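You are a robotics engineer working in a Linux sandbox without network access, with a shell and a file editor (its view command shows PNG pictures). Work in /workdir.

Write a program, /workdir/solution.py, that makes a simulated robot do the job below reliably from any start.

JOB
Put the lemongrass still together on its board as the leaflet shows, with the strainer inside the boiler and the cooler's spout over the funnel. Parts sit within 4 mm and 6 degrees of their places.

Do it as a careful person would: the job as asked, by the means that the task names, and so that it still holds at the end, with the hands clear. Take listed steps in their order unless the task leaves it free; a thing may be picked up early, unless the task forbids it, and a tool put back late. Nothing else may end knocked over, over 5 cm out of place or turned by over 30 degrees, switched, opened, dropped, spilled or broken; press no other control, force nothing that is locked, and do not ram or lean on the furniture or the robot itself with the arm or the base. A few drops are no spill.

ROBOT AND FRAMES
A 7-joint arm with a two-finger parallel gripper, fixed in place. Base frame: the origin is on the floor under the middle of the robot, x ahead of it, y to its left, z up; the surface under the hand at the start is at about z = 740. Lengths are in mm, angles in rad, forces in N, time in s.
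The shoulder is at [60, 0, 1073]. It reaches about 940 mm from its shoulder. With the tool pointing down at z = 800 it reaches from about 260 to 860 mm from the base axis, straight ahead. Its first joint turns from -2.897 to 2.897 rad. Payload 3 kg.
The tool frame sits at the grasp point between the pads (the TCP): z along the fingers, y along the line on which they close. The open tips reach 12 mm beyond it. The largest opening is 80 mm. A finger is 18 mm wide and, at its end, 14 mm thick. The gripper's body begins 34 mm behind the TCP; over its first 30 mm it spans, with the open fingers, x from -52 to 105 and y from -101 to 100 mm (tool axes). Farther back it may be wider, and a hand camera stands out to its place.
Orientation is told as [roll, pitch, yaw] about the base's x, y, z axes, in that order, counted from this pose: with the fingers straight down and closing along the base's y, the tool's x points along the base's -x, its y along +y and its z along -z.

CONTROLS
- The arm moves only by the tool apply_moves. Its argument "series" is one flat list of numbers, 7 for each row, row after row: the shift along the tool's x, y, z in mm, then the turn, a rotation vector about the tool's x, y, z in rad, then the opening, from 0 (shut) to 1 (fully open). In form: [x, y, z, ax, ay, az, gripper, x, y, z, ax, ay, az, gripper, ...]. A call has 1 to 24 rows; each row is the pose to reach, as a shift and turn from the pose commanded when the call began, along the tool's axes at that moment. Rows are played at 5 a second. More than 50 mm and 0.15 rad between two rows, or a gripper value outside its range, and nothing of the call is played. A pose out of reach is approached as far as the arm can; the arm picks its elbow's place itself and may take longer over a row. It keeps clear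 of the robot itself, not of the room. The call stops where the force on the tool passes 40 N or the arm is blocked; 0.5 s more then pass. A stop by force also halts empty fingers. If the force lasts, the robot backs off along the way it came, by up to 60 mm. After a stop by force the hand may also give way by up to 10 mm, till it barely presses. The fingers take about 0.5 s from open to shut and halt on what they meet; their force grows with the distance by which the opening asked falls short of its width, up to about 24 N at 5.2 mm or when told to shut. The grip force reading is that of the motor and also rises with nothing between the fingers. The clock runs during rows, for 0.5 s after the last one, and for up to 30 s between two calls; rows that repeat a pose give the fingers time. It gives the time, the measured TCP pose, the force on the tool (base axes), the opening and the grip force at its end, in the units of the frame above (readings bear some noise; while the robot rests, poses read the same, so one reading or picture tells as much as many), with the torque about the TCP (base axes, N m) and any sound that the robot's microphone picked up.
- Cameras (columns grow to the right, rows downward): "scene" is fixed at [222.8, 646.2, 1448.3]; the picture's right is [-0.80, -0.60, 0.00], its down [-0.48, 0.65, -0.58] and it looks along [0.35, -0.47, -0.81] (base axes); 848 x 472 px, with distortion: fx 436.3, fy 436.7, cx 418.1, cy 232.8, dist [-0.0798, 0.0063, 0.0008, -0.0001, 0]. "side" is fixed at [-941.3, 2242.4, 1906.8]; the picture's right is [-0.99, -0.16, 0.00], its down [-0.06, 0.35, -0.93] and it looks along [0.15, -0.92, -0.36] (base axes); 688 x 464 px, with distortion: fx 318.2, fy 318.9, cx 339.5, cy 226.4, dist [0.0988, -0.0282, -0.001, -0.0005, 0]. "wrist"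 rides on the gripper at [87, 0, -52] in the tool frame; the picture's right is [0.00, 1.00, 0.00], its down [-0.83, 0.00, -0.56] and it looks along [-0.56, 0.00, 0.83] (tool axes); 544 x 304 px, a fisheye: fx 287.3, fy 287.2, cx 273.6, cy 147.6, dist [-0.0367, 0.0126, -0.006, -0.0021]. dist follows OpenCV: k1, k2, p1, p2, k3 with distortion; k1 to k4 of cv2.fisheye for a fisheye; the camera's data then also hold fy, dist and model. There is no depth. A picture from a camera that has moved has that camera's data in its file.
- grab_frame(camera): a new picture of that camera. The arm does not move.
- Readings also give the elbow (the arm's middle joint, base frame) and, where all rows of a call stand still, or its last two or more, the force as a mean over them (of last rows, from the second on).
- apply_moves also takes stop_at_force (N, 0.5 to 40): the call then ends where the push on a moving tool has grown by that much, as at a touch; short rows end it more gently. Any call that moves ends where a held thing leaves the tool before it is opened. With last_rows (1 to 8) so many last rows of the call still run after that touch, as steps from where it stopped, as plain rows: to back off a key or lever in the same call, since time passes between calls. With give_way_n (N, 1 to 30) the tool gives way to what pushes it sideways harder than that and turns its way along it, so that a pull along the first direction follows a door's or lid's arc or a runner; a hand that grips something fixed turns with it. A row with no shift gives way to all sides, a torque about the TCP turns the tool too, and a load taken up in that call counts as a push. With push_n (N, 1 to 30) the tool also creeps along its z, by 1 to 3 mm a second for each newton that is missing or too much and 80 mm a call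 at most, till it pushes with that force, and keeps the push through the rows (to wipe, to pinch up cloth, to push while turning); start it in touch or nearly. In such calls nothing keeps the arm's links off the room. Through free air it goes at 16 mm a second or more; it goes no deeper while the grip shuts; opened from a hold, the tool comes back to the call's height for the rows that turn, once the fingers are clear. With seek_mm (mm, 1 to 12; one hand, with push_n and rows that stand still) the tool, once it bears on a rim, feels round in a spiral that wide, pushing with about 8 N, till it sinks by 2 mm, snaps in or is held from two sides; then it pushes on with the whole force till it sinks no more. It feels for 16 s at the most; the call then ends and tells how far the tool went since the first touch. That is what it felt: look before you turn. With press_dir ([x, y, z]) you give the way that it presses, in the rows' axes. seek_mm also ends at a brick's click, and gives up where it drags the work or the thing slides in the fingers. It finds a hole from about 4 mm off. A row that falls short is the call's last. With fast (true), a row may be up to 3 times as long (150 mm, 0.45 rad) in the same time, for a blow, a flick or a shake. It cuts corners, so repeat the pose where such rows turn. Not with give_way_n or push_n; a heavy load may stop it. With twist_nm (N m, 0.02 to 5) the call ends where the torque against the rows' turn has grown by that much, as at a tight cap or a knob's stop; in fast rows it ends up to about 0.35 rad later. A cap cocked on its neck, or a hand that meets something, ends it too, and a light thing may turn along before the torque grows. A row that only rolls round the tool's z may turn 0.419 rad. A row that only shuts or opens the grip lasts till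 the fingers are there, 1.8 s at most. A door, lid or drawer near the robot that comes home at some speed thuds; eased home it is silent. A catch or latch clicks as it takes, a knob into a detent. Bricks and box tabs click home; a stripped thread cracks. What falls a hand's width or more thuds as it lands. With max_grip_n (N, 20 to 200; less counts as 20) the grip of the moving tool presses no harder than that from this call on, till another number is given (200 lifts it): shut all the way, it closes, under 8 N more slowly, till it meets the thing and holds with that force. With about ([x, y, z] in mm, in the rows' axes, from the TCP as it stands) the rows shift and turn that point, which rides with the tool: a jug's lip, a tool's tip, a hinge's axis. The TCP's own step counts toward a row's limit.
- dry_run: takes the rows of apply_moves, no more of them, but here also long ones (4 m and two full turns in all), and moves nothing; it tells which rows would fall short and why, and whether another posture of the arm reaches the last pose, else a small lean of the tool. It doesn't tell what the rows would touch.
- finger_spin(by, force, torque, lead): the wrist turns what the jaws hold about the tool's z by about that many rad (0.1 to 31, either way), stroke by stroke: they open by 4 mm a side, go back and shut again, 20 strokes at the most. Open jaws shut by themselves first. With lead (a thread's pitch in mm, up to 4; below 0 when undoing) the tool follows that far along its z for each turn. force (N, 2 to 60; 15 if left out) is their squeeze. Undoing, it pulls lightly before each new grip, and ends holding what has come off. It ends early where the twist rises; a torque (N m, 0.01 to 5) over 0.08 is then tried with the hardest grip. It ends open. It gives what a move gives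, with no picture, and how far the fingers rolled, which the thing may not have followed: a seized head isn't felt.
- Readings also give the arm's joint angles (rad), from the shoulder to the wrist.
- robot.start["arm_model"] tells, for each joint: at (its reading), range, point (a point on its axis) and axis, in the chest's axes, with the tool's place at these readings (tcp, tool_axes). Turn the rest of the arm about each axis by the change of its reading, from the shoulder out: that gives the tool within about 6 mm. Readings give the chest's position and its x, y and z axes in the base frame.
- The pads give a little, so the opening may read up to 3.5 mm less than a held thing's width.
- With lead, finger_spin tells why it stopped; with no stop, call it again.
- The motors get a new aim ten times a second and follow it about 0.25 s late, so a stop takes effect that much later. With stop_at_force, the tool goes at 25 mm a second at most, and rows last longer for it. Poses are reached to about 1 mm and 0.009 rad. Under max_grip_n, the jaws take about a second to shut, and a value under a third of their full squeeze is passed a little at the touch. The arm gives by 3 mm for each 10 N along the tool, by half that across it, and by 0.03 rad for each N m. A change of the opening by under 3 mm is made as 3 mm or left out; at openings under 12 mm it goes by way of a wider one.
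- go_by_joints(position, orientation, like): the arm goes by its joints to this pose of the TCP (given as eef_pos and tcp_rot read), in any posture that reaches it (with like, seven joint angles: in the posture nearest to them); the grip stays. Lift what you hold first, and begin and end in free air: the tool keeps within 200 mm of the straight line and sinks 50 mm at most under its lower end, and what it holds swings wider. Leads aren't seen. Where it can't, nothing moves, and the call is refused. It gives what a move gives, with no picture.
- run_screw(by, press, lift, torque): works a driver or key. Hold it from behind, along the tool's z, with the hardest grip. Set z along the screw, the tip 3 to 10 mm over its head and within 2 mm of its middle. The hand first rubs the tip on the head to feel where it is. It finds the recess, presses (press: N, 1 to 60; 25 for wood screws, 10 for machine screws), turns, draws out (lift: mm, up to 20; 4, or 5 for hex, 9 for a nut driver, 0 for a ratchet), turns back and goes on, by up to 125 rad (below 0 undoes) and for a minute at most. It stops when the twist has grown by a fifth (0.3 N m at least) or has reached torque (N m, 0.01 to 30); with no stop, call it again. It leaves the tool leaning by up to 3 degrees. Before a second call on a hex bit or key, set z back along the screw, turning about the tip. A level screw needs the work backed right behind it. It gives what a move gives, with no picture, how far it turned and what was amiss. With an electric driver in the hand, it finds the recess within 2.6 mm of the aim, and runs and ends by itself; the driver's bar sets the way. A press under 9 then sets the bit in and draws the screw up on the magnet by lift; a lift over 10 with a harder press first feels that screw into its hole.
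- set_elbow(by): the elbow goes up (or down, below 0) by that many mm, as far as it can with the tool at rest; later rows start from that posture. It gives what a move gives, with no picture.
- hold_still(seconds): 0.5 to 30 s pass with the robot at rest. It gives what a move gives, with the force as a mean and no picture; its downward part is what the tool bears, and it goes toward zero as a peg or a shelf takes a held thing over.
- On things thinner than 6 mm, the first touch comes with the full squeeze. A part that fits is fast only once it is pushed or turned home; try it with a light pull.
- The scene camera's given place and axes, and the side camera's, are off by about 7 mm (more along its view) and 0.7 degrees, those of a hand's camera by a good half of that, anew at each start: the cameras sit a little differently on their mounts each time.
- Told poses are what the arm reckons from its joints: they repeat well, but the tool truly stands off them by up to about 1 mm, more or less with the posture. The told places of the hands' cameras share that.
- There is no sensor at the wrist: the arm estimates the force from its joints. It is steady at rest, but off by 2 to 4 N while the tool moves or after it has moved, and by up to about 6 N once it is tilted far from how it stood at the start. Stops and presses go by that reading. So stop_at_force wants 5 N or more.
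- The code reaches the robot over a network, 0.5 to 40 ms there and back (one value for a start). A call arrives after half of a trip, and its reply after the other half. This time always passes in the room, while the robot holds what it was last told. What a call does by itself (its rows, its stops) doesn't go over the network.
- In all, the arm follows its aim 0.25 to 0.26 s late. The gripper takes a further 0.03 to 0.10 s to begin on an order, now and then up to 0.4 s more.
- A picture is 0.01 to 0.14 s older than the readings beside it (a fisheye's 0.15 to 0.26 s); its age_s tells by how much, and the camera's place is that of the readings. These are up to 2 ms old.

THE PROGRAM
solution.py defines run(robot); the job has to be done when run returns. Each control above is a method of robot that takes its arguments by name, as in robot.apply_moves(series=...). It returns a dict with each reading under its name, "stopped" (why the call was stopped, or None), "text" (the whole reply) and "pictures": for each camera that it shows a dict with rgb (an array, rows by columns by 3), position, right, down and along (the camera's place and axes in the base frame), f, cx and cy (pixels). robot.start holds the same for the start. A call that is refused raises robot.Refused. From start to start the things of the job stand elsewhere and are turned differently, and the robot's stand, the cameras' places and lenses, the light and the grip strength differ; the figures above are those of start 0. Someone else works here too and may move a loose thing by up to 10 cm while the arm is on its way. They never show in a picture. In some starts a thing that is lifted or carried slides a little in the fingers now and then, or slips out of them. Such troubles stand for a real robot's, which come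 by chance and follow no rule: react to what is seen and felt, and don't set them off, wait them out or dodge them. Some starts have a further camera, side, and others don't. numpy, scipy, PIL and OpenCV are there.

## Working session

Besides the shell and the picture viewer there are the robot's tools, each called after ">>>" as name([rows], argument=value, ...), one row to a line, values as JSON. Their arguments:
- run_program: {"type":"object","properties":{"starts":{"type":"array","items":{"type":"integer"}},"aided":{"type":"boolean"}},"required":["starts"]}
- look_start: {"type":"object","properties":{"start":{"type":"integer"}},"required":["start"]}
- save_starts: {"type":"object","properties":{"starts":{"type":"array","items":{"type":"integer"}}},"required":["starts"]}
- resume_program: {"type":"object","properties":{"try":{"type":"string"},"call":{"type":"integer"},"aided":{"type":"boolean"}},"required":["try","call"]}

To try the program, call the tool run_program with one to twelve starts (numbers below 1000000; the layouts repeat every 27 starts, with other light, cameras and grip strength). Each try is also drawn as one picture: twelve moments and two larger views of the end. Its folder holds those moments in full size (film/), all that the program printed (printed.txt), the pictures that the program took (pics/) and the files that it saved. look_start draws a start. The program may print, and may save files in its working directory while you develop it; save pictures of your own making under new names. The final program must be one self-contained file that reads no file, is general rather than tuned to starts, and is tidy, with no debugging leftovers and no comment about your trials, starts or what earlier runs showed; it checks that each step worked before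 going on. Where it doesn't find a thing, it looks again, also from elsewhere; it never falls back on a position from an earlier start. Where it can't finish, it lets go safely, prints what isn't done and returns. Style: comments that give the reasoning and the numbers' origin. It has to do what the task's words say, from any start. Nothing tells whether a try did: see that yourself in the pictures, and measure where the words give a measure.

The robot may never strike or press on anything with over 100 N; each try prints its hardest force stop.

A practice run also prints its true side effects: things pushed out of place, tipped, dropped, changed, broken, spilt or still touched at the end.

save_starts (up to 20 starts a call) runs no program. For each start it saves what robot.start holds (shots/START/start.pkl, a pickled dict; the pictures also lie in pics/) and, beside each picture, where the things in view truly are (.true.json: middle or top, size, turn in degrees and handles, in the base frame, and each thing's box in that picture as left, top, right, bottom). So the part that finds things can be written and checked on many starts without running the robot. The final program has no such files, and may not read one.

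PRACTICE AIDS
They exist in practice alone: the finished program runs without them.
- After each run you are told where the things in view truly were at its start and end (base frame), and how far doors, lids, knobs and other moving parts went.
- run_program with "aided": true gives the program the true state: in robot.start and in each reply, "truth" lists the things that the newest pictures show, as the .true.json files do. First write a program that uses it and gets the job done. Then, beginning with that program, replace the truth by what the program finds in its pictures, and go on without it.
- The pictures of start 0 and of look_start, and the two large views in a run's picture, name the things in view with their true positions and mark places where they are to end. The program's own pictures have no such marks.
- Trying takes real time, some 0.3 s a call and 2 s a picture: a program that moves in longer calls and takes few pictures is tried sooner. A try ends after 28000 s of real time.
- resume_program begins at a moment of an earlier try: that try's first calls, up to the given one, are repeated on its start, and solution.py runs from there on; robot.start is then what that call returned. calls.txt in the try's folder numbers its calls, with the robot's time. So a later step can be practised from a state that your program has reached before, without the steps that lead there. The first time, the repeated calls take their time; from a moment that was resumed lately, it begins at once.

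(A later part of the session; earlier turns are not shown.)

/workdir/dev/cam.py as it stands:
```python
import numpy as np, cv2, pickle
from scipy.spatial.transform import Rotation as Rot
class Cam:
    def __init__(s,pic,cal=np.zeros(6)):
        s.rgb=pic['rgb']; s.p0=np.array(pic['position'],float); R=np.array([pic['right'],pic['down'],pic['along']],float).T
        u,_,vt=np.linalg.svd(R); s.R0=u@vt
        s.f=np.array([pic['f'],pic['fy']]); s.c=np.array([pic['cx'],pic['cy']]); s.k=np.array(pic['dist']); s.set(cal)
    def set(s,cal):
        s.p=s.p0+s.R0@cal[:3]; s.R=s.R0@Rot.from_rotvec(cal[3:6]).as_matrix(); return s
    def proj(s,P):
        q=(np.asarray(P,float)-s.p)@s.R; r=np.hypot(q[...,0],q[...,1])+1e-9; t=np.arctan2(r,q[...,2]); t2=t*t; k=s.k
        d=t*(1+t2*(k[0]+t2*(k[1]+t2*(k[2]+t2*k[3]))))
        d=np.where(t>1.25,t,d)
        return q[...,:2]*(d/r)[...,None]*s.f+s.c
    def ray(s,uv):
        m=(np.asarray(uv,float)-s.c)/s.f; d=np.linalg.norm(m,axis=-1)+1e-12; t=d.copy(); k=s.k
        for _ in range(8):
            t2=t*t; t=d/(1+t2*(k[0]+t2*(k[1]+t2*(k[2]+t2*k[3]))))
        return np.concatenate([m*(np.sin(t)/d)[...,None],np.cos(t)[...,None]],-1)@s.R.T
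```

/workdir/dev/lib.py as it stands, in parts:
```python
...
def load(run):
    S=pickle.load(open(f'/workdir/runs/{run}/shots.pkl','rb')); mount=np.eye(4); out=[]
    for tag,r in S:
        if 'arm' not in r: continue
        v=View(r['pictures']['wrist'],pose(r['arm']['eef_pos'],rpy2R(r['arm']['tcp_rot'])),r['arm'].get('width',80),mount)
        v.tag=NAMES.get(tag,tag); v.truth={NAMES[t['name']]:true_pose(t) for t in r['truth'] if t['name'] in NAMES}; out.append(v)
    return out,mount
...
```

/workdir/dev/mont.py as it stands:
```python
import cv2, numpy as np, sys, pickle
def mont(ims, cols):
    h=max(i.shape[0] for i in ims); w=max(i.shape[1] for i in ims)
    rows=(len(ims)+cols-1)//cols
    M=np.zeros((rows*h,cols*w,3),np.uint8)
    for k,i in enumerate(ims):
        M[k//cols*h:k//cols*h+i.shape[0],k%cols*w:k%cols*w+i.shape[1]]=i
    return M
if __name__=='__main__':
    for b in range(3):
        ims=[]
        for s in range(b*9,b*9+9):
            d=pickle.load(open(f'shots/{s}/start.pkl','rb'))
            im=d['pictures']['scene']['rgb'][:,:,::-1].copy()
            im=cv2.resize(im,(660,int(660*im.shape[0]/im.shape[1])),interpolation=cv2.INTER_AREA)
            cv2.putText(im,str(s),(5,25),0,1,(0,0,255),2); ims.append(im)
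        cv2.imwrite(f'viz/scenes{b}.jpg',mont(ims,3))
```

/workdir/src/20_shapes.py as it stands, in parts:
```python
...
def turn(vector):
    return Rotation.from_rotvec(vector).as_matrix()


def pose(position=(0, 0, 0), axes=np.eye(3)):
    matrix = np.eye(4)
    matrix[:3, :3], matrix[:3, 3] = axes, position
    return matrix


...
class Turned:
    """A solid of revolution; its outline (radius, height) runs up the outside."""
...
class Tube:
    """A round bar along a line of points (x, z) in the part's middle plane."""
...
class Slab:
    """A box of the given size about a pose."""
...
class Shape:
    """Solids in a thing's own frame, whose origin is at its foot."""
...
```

```bash
cd /workdir; cat > src/30_parts.py <<'E'

# ----------------------------------------------------------------------------
# The kit.  Outlines are (radius, height), measured on the parts from pictures.
# ----------------------------------------------------------------------------

HEARTH, PILLAR, COASTER = -85.0, 40.0, 112.0  # along the board: steel ring, cooler's cup, brass ring
LEG, SOCKET = 62.5, -40.7                     # along the pipe: its legs, the thermometer's socket

SHAPES = {
    "board": Shape(
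        Slab((300, 130, 16), pose((0, 0, 8))),
        Turned([(26.7, 16), (43, 16), (43, 22.5), (42, 23.7), (26.7, 23.7)], HEARTH),
        Turned([(0, 16), (22, 16), (14, 28), (14, 95), (32.5, 95), (32.5, 118), (29.5, 118), (28, 116),
                (28, 100), (0, 100)], PILLAR),
        Turned([(21.5, 16), (25, 16), (25, 22.7), (21.5, 22.7)], COASTER)),
    "lamp": Shape(Turned([(0, 0), (25, 0), (25, 20), (19, 23), (9, 24), (9, 28), (3, 28), (3, 35), (0, 35)])),
    "stand": Shape(Turned([(45, 0), (48, 0), (48, 48), (45, 48)])),
    "boiler": Shape(Turned([(0, 0), (40.5, 0), (52, 12), (55.3, 27.4), (51.2, 43), (44.3, 50), (31, 57.3), (34, 57.3),
                            (34, 61), (27.5, 61), (27.5, 80), (24.5, 80), (24.5, 3), (0, 3)])),
    "strainer": Shape(Turned([(0, 0), (20, 0), (22.5, 3), (22.5, 39.5), (27, 39.5), (27, 42), (6, 42), (6, 62),
                              (0, 62)])),
    "dome": Shape(Turned([(0, 0), (33, 0), (33, 19), (39, 26), (41.5, 37), (38.2, 46), (26.3, 56.4), (12, 62.6),
                          (12, 82), (8.5, 82), (6.7, 80), (6.7, 66), (0, 66)])),
    "bottle": Shape(Turned([(0, 0), (19.7, 0), (19.7, 32.7), (17.1, 37.6), (14, 40), (9.5, 40.8), (9.5, 58), (6.4, 58),
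                            (5.5, 56.5), (5.5, 30), (0, 30)])),
    "funnel": Shape(Turned([(0, 0), (3.6, 0), (3.6, 13), (20, 28), (20, 37), (16.8, 37), (16.8, 28), (6.5, 18),
                            (0, 18)])),
    "cooler": Shape(Turned([(0, 0), (26.6, 0), (26.6, 84), (23.8, 88.4), (12, 88.4), (12, 103), (8.5, 103), (6.8, 101),
                            (6.8, 88), (0, 88)]),
                    Tube([(26, 13), (68, 11), (72, 5)], 2.5)),
    "pipe": Shape(Tube([(-LEG, 3), (-LEG, 31), (-60, 36.5), (-54, 39), (54, 33), (60, 30.5), (LEG, 25), (LEG, 3)], 5.7),
                  Turned([(0, 33.5), (8, 33.5), (8, 58), (5, 58), (3.8, 56.5), (3.8, 44), (0, 44)], SOCKET)),
    "thermometer": Shape(Turned([(0, 0), (2.6, 0), (2.6, 20), (18, 20), (18, 32), (0, 32)])),
    "block": Shape(Slab((190, 130, 17), pose((0, 0, 8.5)))),
    "leaflet": Shape(Slab((420, 297, 2), pose((0, -29, 133), turn([np.radians(63), 0, 0])))),
}
E
cd dev; time python3 measure.py
```

```text
006_start22 [-1.86  0.53 -0.02] [-0.13  0.55  0.29] 4s
    boar(0.5 1.2 0.7) lamp(0.6 1.0 1.0) stan(-0.2 0.9 0.1) boil(-0.5 1.0 0.6) stra(1.5 0.5 0.2) dome(0.1 1.3 0.1) bott(0.2 0.9 0.1) funn(0.5 1.1 0.1) cool(0.8 1.0 0.5) pipe(0.2 1.1 0.7) ther(-0.1 1.1 1.4)
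005_start20 [-2.44  0.14 -3.19] [ 0.16  0.08 -0.05] 2s
    boar(-0.0 -0.2 1.2) lamp(0.9 -0.2 0.7) stan(0.1 -0.8 0.6) stra(-0.4 0.4 -0.5) cool(-0.7 -0.2 0.8) pipe(-0.9 -0.2 0.4) ther(-0.4 -0.8 1.6)
009_start28 [-0.03 -3.67 -0.83] [-1.52 -0.32 -0.6 ] 2s
    boar(0.8 0.4 1.0) lamp(1.9 0.1 1.0) stan(-0.6 -0.7 -1.4) boil(0.6 -0.8 -0.7) stra(1.4 0.3 0.2) dome(-2.1 0.5 0.3) bott(-1.7 0.3 -0.6) funn(-0.0 -0.7 -0.4) cool(-0.9 1.0 -0.6) pipe(-0.5 -0.1 0.0) ther(0.2 0.5 1.1)
009_start32 [ 4.02 -0.42  3.2 ] [ 0.1  -0.29  0.39] 1s
    boar(0.1 -0.5 -0.2) lamp(0.6 0.1 0.9) stan(-0.5 -1.0 0.1) boil(0.7 0.2 -0.1) stra(-0.3 0.5 0.6) dome(0.2 -0.4 0.1) funn(-0.0 0.6 -1.3)
009_start36 [-1.86  1.6   9.86] [-0.05  0.82  0.6 ] 1s
    boar(0.4 0.7 0.5) lamp(1.3 1.5 -0.9) stan(-1.6 1.6 -0.4) boil(1.1 1.8 0.6) stra(0.3 1.2 0.6) dome(-0.2 1.5 0.1) funn(1.7 1.7 -0.4)
   board 1 rim [26.7 16. ] -> 26.76 15.78 du -0.02  n 1182 good 0.42
   board 1 rim [43. 16.] -> 42.92 16.23 du +0.12  n 1306 good 0.46
   board 1 wall [43. 16.]->[43.  22.5] out -0.66 du -0.19  n 136 good 0.50
   board 1 rim [43.  22.5] -> 42.29 24.20 du -0.18  n 1390 good 0.67
   board 1 wall [43.  22.5]->[42.  23.7] out +0.11 du -0.27  n 20 good 0.75
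   board 1 rim [42.  23.7] -> 42.42 23.74 du -0.10  n 3364 good 0.57
   board 1 rim [26.7 23.7] -> 26.80 23.70 du -0.21  n 2207 good 0.64
   board 2 rim [22. 16.] -> 21.87 16.61 du +0.30  n 1242 good 0.56
   board 2 wall [22. 16.]->[14. 28.] out -0.13 du +0.12  n 130 good 0.82
   board 2 wall [14. 28.]->[14. 95.] out -0.16 du +0.21  n 1042 good 0.61
   board 2 rim [32.5 95. ] -> 32.22 94.84 du +0.16  n 1146 good 0.47
   board 2 wall [32.5 95. ]->[ 32.5 118. ] out -0.24 du +0.21  n 596 good 0.50
   board 2 rim [ 32.5 118. ] -> 32.67 117.39 du -0.04  n 2435 good 0.38
   board 2 rim [ 29.5 118. ] -> 29.28 117.44 du +0.06  n 2097 good 0.38
   board 2 rim [ 28. 116.] -> 28.60 116.79 du -0.38  n 490 good 0.27
   board 2 rim [ 28. 100.] -> 28.16 99.23 du +0.11  n 748 good 0.39
   board 3 rim [21.5 16. ] -> 21.52 16.26 du +0.39  n 698 good 0.54
   board 3 rim [25. 16.] -> 24.85 16.34 du +0.28  n 781 good 0.59
   board 3 wall [25. 16.]->[25.  22.7] out +0.19 du +0.07  n 105 good 0.43
   board 3 rim [25.  22.7] -> 25.48 23.44 du +0.21  n 1626 good 0.48
   board 3 rim [21.5 22.7] -> 21.47 21.74 du +0.49  n 1389 good 0.45
   lamp 0 rim [25.  0.] -> 24.58 -0.35  n 629 good 0.41
   lamp 0 wall [25.  0.]->[25. 20.] out -0.37  n 380 good 0.39
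   lamp 0 rim [25. 20.] -> 24.85 19.94  n 1520 good 0.62
   lamp 0 rim [19. 23.] -> 19.14 23.31  n 22 good 0.64
   lamp 0 rim [ 9. 24.] -> 8.84 23.01  n 256 good 0.61
   lamp 0 wall [ 9. 24.]->[ 9. 28.] out -0.12  n 76 good 0.33
   lamp 0 rim [ 9. 28.] -> 9.08 28.22  n 561 good 0.46
   lamp 0 rim [ 3. 28.] -> 2.86 28.11  n 90 good 0.60
   lamp 0 wall [ 3. 28.]->[ 3. 35.] out -0.05  n 132 good 0.41
   lamp 0 rim [ 3. 35.] -> 2.99 34.21  n 190 good 0.41
   stand 0 rim [45.  0.] -> 45.01 0.79  n 2247 good 0.43
   stand 0 rim [48.  0.] -> 48.25 0.16  n 1856 good 0.56
   stand 0 wall [48.  0.]->[48. 48.] out +0.13  n 1680 good 0.42
   stand 0 rim [48. 48.] -> 48.23 48.19  n 5541 good 0.43
   stand 0 rim [45. 48.] -> 44.89 47.80  n 5195 good 0.31
   boiler 0 rim [40.5  0. ] -> 40.93 0.26  n 104 good 0.35
   boiler 0 rim [52. 12.] -> 52.36 11.36  n 571 good 0.27
   boiler 0 wall [52. 12.]->[55.3 27.4] out +0.87  n 210 good 0.45
   boiler 0 rim [55.3 27.4] -> 56.24 27.85  n 848 good 0.66
   boiler 0 wall [55.3 27.4]->[51.2 43. ] out +0.59  n 314 good 0.43
   boiler 0 rim [51.2 43. ] -> 51.15 43.33  n 1021 good 0.70
   boiler 0 wall [51.2 43. ]->[44.3 50. ] out +0.64  n 60 good 0.75
   boiler 0 rim [44.3 50. ] -> 44.99 49.95  n 57 good 0.70
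   boiler 0 wall [44.3 50. ]->[31.  57.3] out -0.33  n 36 good 0.73
   boiler 0 rim [34.  57.3] -> 33.94 57.61  n 853 good 0.57
   boiler 0 wall [34.  57.3]->[34. 61.] out +0.01  n 62 good 0.48
   boiler 0 rim [34. 61.] -> 34.09 61.67  n 1535 good 0.62
   boiler 0 rim [27.5 61. ] -> 27.76 61.42  n 721 good 0.54
   boiler 0 wall [27.5 61. ]->[27.5 80. ] out +0.32  n 378 good 0.64
   boiler 0 rim [27.5 80. ] -> 27.33 79.76  n 1862 good 0.58
   boiler 0 rim [24.5 80. ] -> 24.52 79.75  n 1658 good 0.64
   strainer 0 rim [20.  0.] -> 20.33 -0.10  n 64 good 0.27
   strainer 0 rim [22.5  3. ] -> 22.53 3.53  n 396 good 0.18
   strainer 0 wall [22.5  3. ]->[22.5 39.5] out +0.23  n 338 good 0.37
   strainer 0 rim [27.  39.5] -> 26.54 39.30  n 534 good 0.32
   strainer 0 wall [27.  39.5]->[27. 42.] out +0.04  n 24 good 0.45
   strainer 0 rim [27. 42.] -> 27.06 42.00  n 1218 good 0.66
   strainer 0 rim [ 6. 42.] -> 5.74 42.01  n 130 good 0.22
   strainer 0 wall [ 6. 42.]->[ 6. 62.] out +0.12  n 294 good 0.35
   strainer 0 rim [ 6. 62.] -> 5.48 61.69  n 256 good 0.36
   dome 0 rim [33.  0.] -> 32.92 -0.26  n 557 good 0.49
   dome 0 wall [33.  0.]->[33. 19.] out -0.47  n 46 good 0.57
   dome 0 rim [39. 26.] -> 38.54 26.81  n 432 good 0.12
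   dome 0 wall [39. 26.]->[41.5 37. ] out -0.46  n 178 good 0.43
   dome 0 rim [41.5 37. ] -> 41.16 38.07  n 592 good 0.64
   dome 0 wall [41.5 37. ]->[38.2 46. ] out +0.33  n 144 good 0.65
   dome 0 rim [38.2 46. ] -> 37.29 48.60  n 576 good 0.61
   dome 0 wall [38.2 46. ]->[26.3 56.4] out +1.04  n 64 good 0.22
   dome 0 rim [26.3 56.4] -> 26.40 56.55  n 72 good 0.54
   dome 0 rim [12.  62.6] -> 12.94 62.50  n 289 good 0.64
   dome 0 wall [12.  62.6]->[12. 82.] out -0.04  n 314 good 0.46
   dome 0 rim [12. 82.] -> 12.09 81.87  n 627 good 0.62
   dome 0 rim [ 8.5 82. ] -> 8.45 81.97  n 441 good 0.54
   dome 0 rim [ 6.7 80. ] -> 6.73 79.90  n 133 good 0.35
   dome 0 rim [ 6.7 66. ] -> 6.66 65.69  n 52 good 0.23
   bottle 0 rim [19.7  0. ] -> 19.32 0.34  n 439 good 0.54
   bottle 0 wall [19.7  0. ]->[19.7 32.7] out -0.08  n 516 good 0.68
   bottle 0 rim [19.7 32.7] -> 19.41 32.73  n 230 good 0.53
   bottle 0 wall [19.7 32.7]->[17.1 37.6] out -0.08  n 76 good 0.63
   bottle 0 rim [17.1 37.6] -> 16.89 37.69  n 76 good 0.48
   bottle 0 wall [17.1 37.6]->[14. 40.] out -0.10  n 30 good 0.31
   bottle 0 rim [14. 40.] -> 13.86 39.59  n 54 good 0.60
   bottle 0 rim [ 9.5 40.8] -> 9.21 40.67  n 209 good 0.49
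   bottle 0 wall [ 9.5 40.8]->[ 9.5 58. ] out -0.17  n 268 good 0.53
   bottle 0 rim [ 9.5 58. ] -> 9.57 57.87  n 491 good 0.49
   bottle 0 rim [ 6.4 58. ] -> 6.43 57.83  n 330 good 0.37
   bottle 0 rim [ 5.5 56.5] -> 6.05 57.14  n 45 good 0.44
   bottle 0 rim [ 5.5 30. ] -> 5.37 29.93  n 17 good 0.12
   funnel 0 rim [3.6 0. ] -> 3.65 -0.06  n 41 good 0.36
   funnel 0 wall [3.6 0. ]->[ 3.6 13. ] out -0.00  n 48 good 0.15
   funnel 0 wall [ 3.6 13. ]->[20. 28.] out -0.43  n 68 good 0.17
   funnel 0 rim [20. 28.] -> 19.81 27.66  n 367 good 0.40
   funnel 0 wall [20. 28.]->[20. 37.] out -0.14  n 108 good 0.32
   funnel 0 rim [20. 37.] -> 20.12 37.04  n 847 good 0.70
   funnel 0 rim [16.8 37. ] -> 16.75 36.91  n 711 good 0.65
   funnel 0 rim [16.8 28. ] -> 16.89 28.03  n 356 good 0.62
   funnel 0 rim [ 6.5 18. ] -> 6.48 17.19  n 188 good 0.55
   cooler 0 rim [26.6  0. ] -> 26.71 0.24  n 565 good 0.72
   cooler 0 wall [26.6  0. ]->[26.6 84. ] out +0.25  n 1315 good 0.63
   cooler 0 rim [26.6 84. ] -> 26.87 84.09  n 192 good 0.57
   cooler 0 wall [26.6 84. ]->[23.8 88.4] out +0.24  n 76 good 0.64
   cooler 0 rim [23.8 88.4] -> 24.06 88.53  n 939 good 0.59
   cooler 0 rim [12.  88.4] -> 11.81 88.39  n 243 good 0.77
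   cooler 0 wall [12.  88.4]->[ 12. 103.] out -0.14  n 230 good 0.67
   cooler 0 rim [ 12. 103.] -> 12.06 102.60  n 483 good 0.58
   cooler 0 rim [  8.5 103. ] -> 8.53 102.82  n 292 good 0.49
   cooler 0 rim [  6.8 101. ] -> 6.56 100.22  n 60 good 0.36
   cooler 0 rim [ 6.8 88. ] -> 6.55 88.50  n 31 good 0.12
   pipe 1 rim [ 8.  33.5] -> 7.72 33.29 du +0.13  n 114 good 0.62
   pipe 1 wall [ 8.  33.5]->[ 8. 58.] out -0.16 du +0.06  n 269 good 0.53
   pipe 1 rim [ 8. 58.] -> 8.03 57.58 du +0.11  n 343 good 0.72
   pipe 1 rim [ 5. 58.] -> 4.97 57.79 du +0.02  n 214 good 0.59
   pipe 1 rim [ 3.8 56.5] -> 4.60 57.32 du -0.03  n 45 good 0.64
   thermometer 0 rim [2.6 0. ] -> 2.48 -0.55  n 53 good 0.35
   thermometer 0 wall [2.6 0. ]->[ 2.6 20. ] out +0.04  n 190 good 0.55
   thermometer 0 rim [18. 20.] -> 17.69 20.34  n 580 good 0.29
   thermometer 0 wall [18. 20.]->[18. 32.] out -0.09  n 270 good 0.52
   thermometer 0 rim [18. 32.] -> 18.07 31.97  n 1371 good 0.61
real	0m11.310s
user	0m17.243s
sys	0m0.444s
```

```bash
cd /workdir; python3 - <<'E'
import re
s=open('src/30_parts.py').read()
s=s.replace("[(26.7, 16), (43, 16), (43, 22.5), (42, 23.7), (26.7, 23.7)]","[(26.8, 16), (42.9, 16), (42.4, 23.8), (26.8, 23.8)]")
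s=s.replace("(32.5, 95), (32.5, 118), (29.5, 118), (28, 116),","(32.4, 95), (32.5, 117.6), (29.4, 117.6), (28.2, 116.2),").replace("(28, 100), (0, 100)","(28.2, 99.5), (0, 99.5)")
s=s.replace("(25, 0), (25, 20), (19, 23), (9, 24), (9, 28), (3, 28), (3, 35), (0, 35)","(24.7, 0), (24.8, 20.3), (19, 23.6), (9, 23.6), (9, 28.5), (3, 28.5), (3, 35), (0, 35)")
s=s.replace("(40.5, 0), (52, 12), (55.3, 27.4), (51.2, 43), (44.3, 50), (31, 57.3), (34, 57.3),","(40.8, 0), (52.3, 11.5), (56, 27.8), (51.3, 43.3), (45, 50), (30, 57.6), (34, 57.6),").replace("(34, 61), (27.5, 61)","(34, 61.6), (27.6, 61.6)")
s=s.replace("(33, 19), (39, 26), (41.5, 37), (38.2, 46), (26.3, 56.4), (12, 62.6),","(32.6, 19), (38.5, 26.8), (41.2, 38), (37.4, 48.5), (26.4, 56.5), (12, 62.8),")
s=s.replace("(19.7, 0), (19.7, 32.7), (17.1, 37.6), (14, 40), (9.5, 40.8), (9.5, 58)","(19.5, 0), (19.5, 32.7), (17, 37.6), (14, 39.7), (9.3, 40.7), (9.5, 58)")
s=s.replace("(26.6, 0), (26.6, 84), (23.8, 88.4), (12, 88.4)","(26.8, 0), (26.8, 84), (24, 88.5), (12, 88.5)")
open('src/30_parts.py','w').write(s)
import pickle,numpy as np
d=pickle.load(open('shots/0/start.pkl','rb'))
print(d.keys()); 
am=d['arm_model']
for k,v in am.items():
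    if isinstance(v,list) and isinstance(v[0],dict):
        for j in v: print(j)
    else: print(k,v)
for s in range(0,40,3):
    d=pickle.load(open(f'shots/{s}/start.pkl','rb')); print(s,d['eef_pos'],d['tcp_rot'],d['chest position'],list(d['pictures']))
E
cat runs/009_start27/calls.txt | head -8 | cut -c1-300
```

```text
dict_keys(['stopped', 'text', 't', 'eef_pos', 'tcp_rot', 'contact_force', 'moment', 'width', 'grasp_force', 'joint angles', 'elbow', 'chest position', 'chest axes', 'pictures', 'arm_model'])
at [0.41452, -0.43424, 0.01082, 2.67873, 0.00593, 0.8971, 0.42028]
range [[-2.86234, 2.86234], [-1.72788, 1.72788], [-2.86234, 2.86234], [0.10472, 3.03687], [-2.86234, 2.86234], [-0.57596, 3.12414], [-3.64774, 2.07694]]
point [[60.0, 0.0, 0.0], [60.0, 0.0, 0.0], [-61.7, -53.5, 286.7], [6.4, -22.6, 321.4], [327.2, 121.4, 146.3], [327.2, 121.4, 146.3], [407.5, 157.4, 39.3]]
axis [[0.0, 0.0, 1.0], [-0.4027, 0.9153, 0.0], [-0.3851, -0.1694, 0.9072], [-0.4116, 0.9113, -0.0045], [0.7134, 0.3191, -0.6238], [-0.4083, 0.9129, 0.0001], [0.0001, 0.0001, -1.0]]
slides [False, False, False, False, False, False, False]
tcp [407.5, 157.4, -60.7]
tool_axes [[-1.0, -0.0004, -0.0001], [-0.0004, 1.0, 0.0001], [0.0001, 0.0001, -1.0]]
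0 [407.4, 157.3, 1012.2] [0.0, 0.0, 0.0] [-0.1, 0.1, 1072.9] ['scene', 'wrist', 'side']
3 [475.8, -95.5, 999.3] [0.0, 0.0, 0.0] [-0.0, 0.0, 1073.1] ['scene', 'wrist', 'side']
6 [425.2, 97.5, 1097.0] [0.0, 0.0, 0.0] [0.1, 0.1, 1072.9] ['scene', 'wrist', 'side']
9 [210.4, 334.4, 996.4] [0.0, 0.0, 0.0] [-0.1, -0.1, 1072.9] ['scene', 'wrist']
12 [473.4, 173.8, 1086.9] [0.0, 0.0, 0.0] [0.1, -0.1, 1073.0] ['scene', 'wrist', 'side']
15 [357.0, 431.0, 1053.3] [0.0, 0.0, 0.0] [-0.0, 0.0, 1073.0] ['scene', 'wrist', 'side']
18 [518.4, -52.0, 1016.3] [0.0, 0.002, 0.0] [-0.0, -0.2, 1073.0] ['scene', 'wrist', 'side']
21 [382.0, -222.3, 1037.7] [0.0, 0.0, 0.002] [-0.1, -0.2, 1073.1] ['scene', 'wrist', 'side']
24 [542.7, -106.9, 1092.3] [0.0, 0.0, 0.0] [0.0, 0.2, 1072.9] ['scene', 'wrist']
27 [475.5, 96.9, 1032.7] [0.0, 0.0, 0.0] [0.2, -0.0, 1072.9] ['scene', 'wrist', 'side']
30 [405.2, 267.1, 1005.0] [0.0, -0.002, 0.004] [0.1, 0.1, 1073.1] ['scene', 'wrist', 'side']
33 [436.7, 211.8, 1024.5] [0.0, 0.0, 0.0] [-0.0, 0.0, 1072.9] ['scene', 'wrist', 'side']
36 [401.8, -40.8, 1091.8] [-0.002, 0.0, 0.003] [0.1, -0.1, 1073.1] ['scene', 'wrist', 'side']
39 [489.7, 58.0, 1056.8] [-0.005, 0.003, 0.003] [-0.1, 0.0, 1073.0] ['scene', 'wrist']
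1 1.1 s apply_moves
2 3.9 s apply_moves
3 3.9 s grab_frame
4 5.6 s apply_moves
5 5.7 s grab_frame
6 8.0 s apply_moves
7 8.0 s grab_frame
8 9.6 s apply_moves
```

```bash
cd /workdir; cat dev/side.py | head -40; ls runs/009_start27/film | head -30; python3 - <<'E'
import cv2,glob,sys
sys.path.insert(0,'dev')
from mont import mont
ims=[]
for s,k in ((27,5),(28,6),(30,7),(33,8),(35,4),(36,9)):
    f=sorted(glob.glob(f'runs/009_start{s}/film/*'))
    im=cv2.imread(f[k]); ims.append(cv2.resize(im,(640,int(640*im.shape[0]/im.shape[1]))))
cv2.imwrite('viz/a.jpg',mont(ims,3))
E
```

```text
import sys; sys.path.insert(0,'/workdir/dev')
from cam import *
from mont import mont
def side(c,ctr,W,H,sc,u=None,z0=740):
    d=np.array([*ctr[:2],0])-[*c.p[:2],0]; d/=np.linalg.norm(d)
    if u is None: u=np.array([d[1],-d[0],0])
    xs=np.arange(-W,W,1/sc); zs=np.arange(H,-12,-1/sc)
    P=np.array([*ctr[:2],z0])+xs[None,:,None]*u+zs[:,None,None]*np.array([0,0,1.])
    m=c.proj(P).astype(np.float32); im=cv2.remap(c.rgb[:,:,::-1],m[...,0],m[...,1],cv2.INTER_CUBIC); g=im.copy()
    for x in range(-int(W)//10*10,int(W),10):
        X=int((x+W)*sc); cv2.line(g,(X,0),(X,9999),(0,255,0) if x else (0,0,255),1); cv2.putText(im,str(x),(X-8,im.shape[0]-4),0,0.4,(0,0,0),1)
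    for z in range(0,int(H),10):
        Y=int((H-z)*sc); cv2.line(g,(0,Y),(9999,Y),(0,255,0),1); cv2.putText(im,str(z),(2,Y-2),0,0.45,(0,0,0),1)
    return cv2.addWeighted(im,0.65,g,0.35,0)
if __name__=='__main__':
    S=pickle.load(open('runs/006_start22/shots.pkl','rb')); cal=np.load('runs/006_start22/cal.npy')
    out=[]
    for k,W,H,sc in [(13,32,52,9),(27,60,100,5),(29,36,68,7.5),(34,50,92,6),(42,34,66,7.5),(63,26,40,11)]:
        t,r=S[k]; c=Cam(r['pictures']['wrist'],cal); T=[x for x in r['truth'] if x['name']==t][0]
        print(t,c.p[2]-740,np.linalg.norm(c.p[:2]-T['centre'][:2])); out.append(side(c,T['centre'],W,H,sc))
    cv2.imwrite('viz/a.jpg',mont(out,3))
    out=[]
    for k,W,H,sc in [(46,26,48,10),(52,80,110,4),(57,80,70,4.2)]:
        t,r=S[k]; c=Cam(r['pictures']['wrist'],cal); T=[x for x in r['truth'] if x['name']==t][0]; y=np.radians(T['yaw']); u=np.array([np.cos(y),np.sin(y),0]); ctr=np.array(T['centre'])
        if t=='copper cooler': ctr=ctr-24*u
        print(t,c.p[2]-740,np.linalg.norm(c.p[:2]-T['centre'][:2])); out.append(side(c,ctr,W,H,sc,None if t=='small funnel' else u))
    S=pickle.load(open('runs/005_start20/shots.pkl','rb')); cal=np.load('runs/005_start20/cal.npy')
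    for k,W,H,sc in [(7,160,130,2.1),(35+0,0,0,0)][:1]:
        t,r=S[k]; c=Cam(r['pictures']['wrist'],cal); T=[x for x in r['truth'] if x['name']==t][0]; y=np.radians(T['yaw']); u=np.array([np.cos(y),np.sin(y),0]); ctr=np.array(T['centre'])
        big=side(c,ctr,165,130,6,u)
    m=mont(out,3); cv2.imwrite('viz/b.jpg',np.vstack([cv2.resize(m,(big.shape[1],m.shape[0]*big.shape[1]//m.shape[1])),big]))
00_0s.png
01_6s.png
02_20s.png
03_25s.png
04_33s.png
05_40s.png
06_53s.png
07_60s.png
08_67s.png
09_72s.png
10_84s.png
11_85s.png
```

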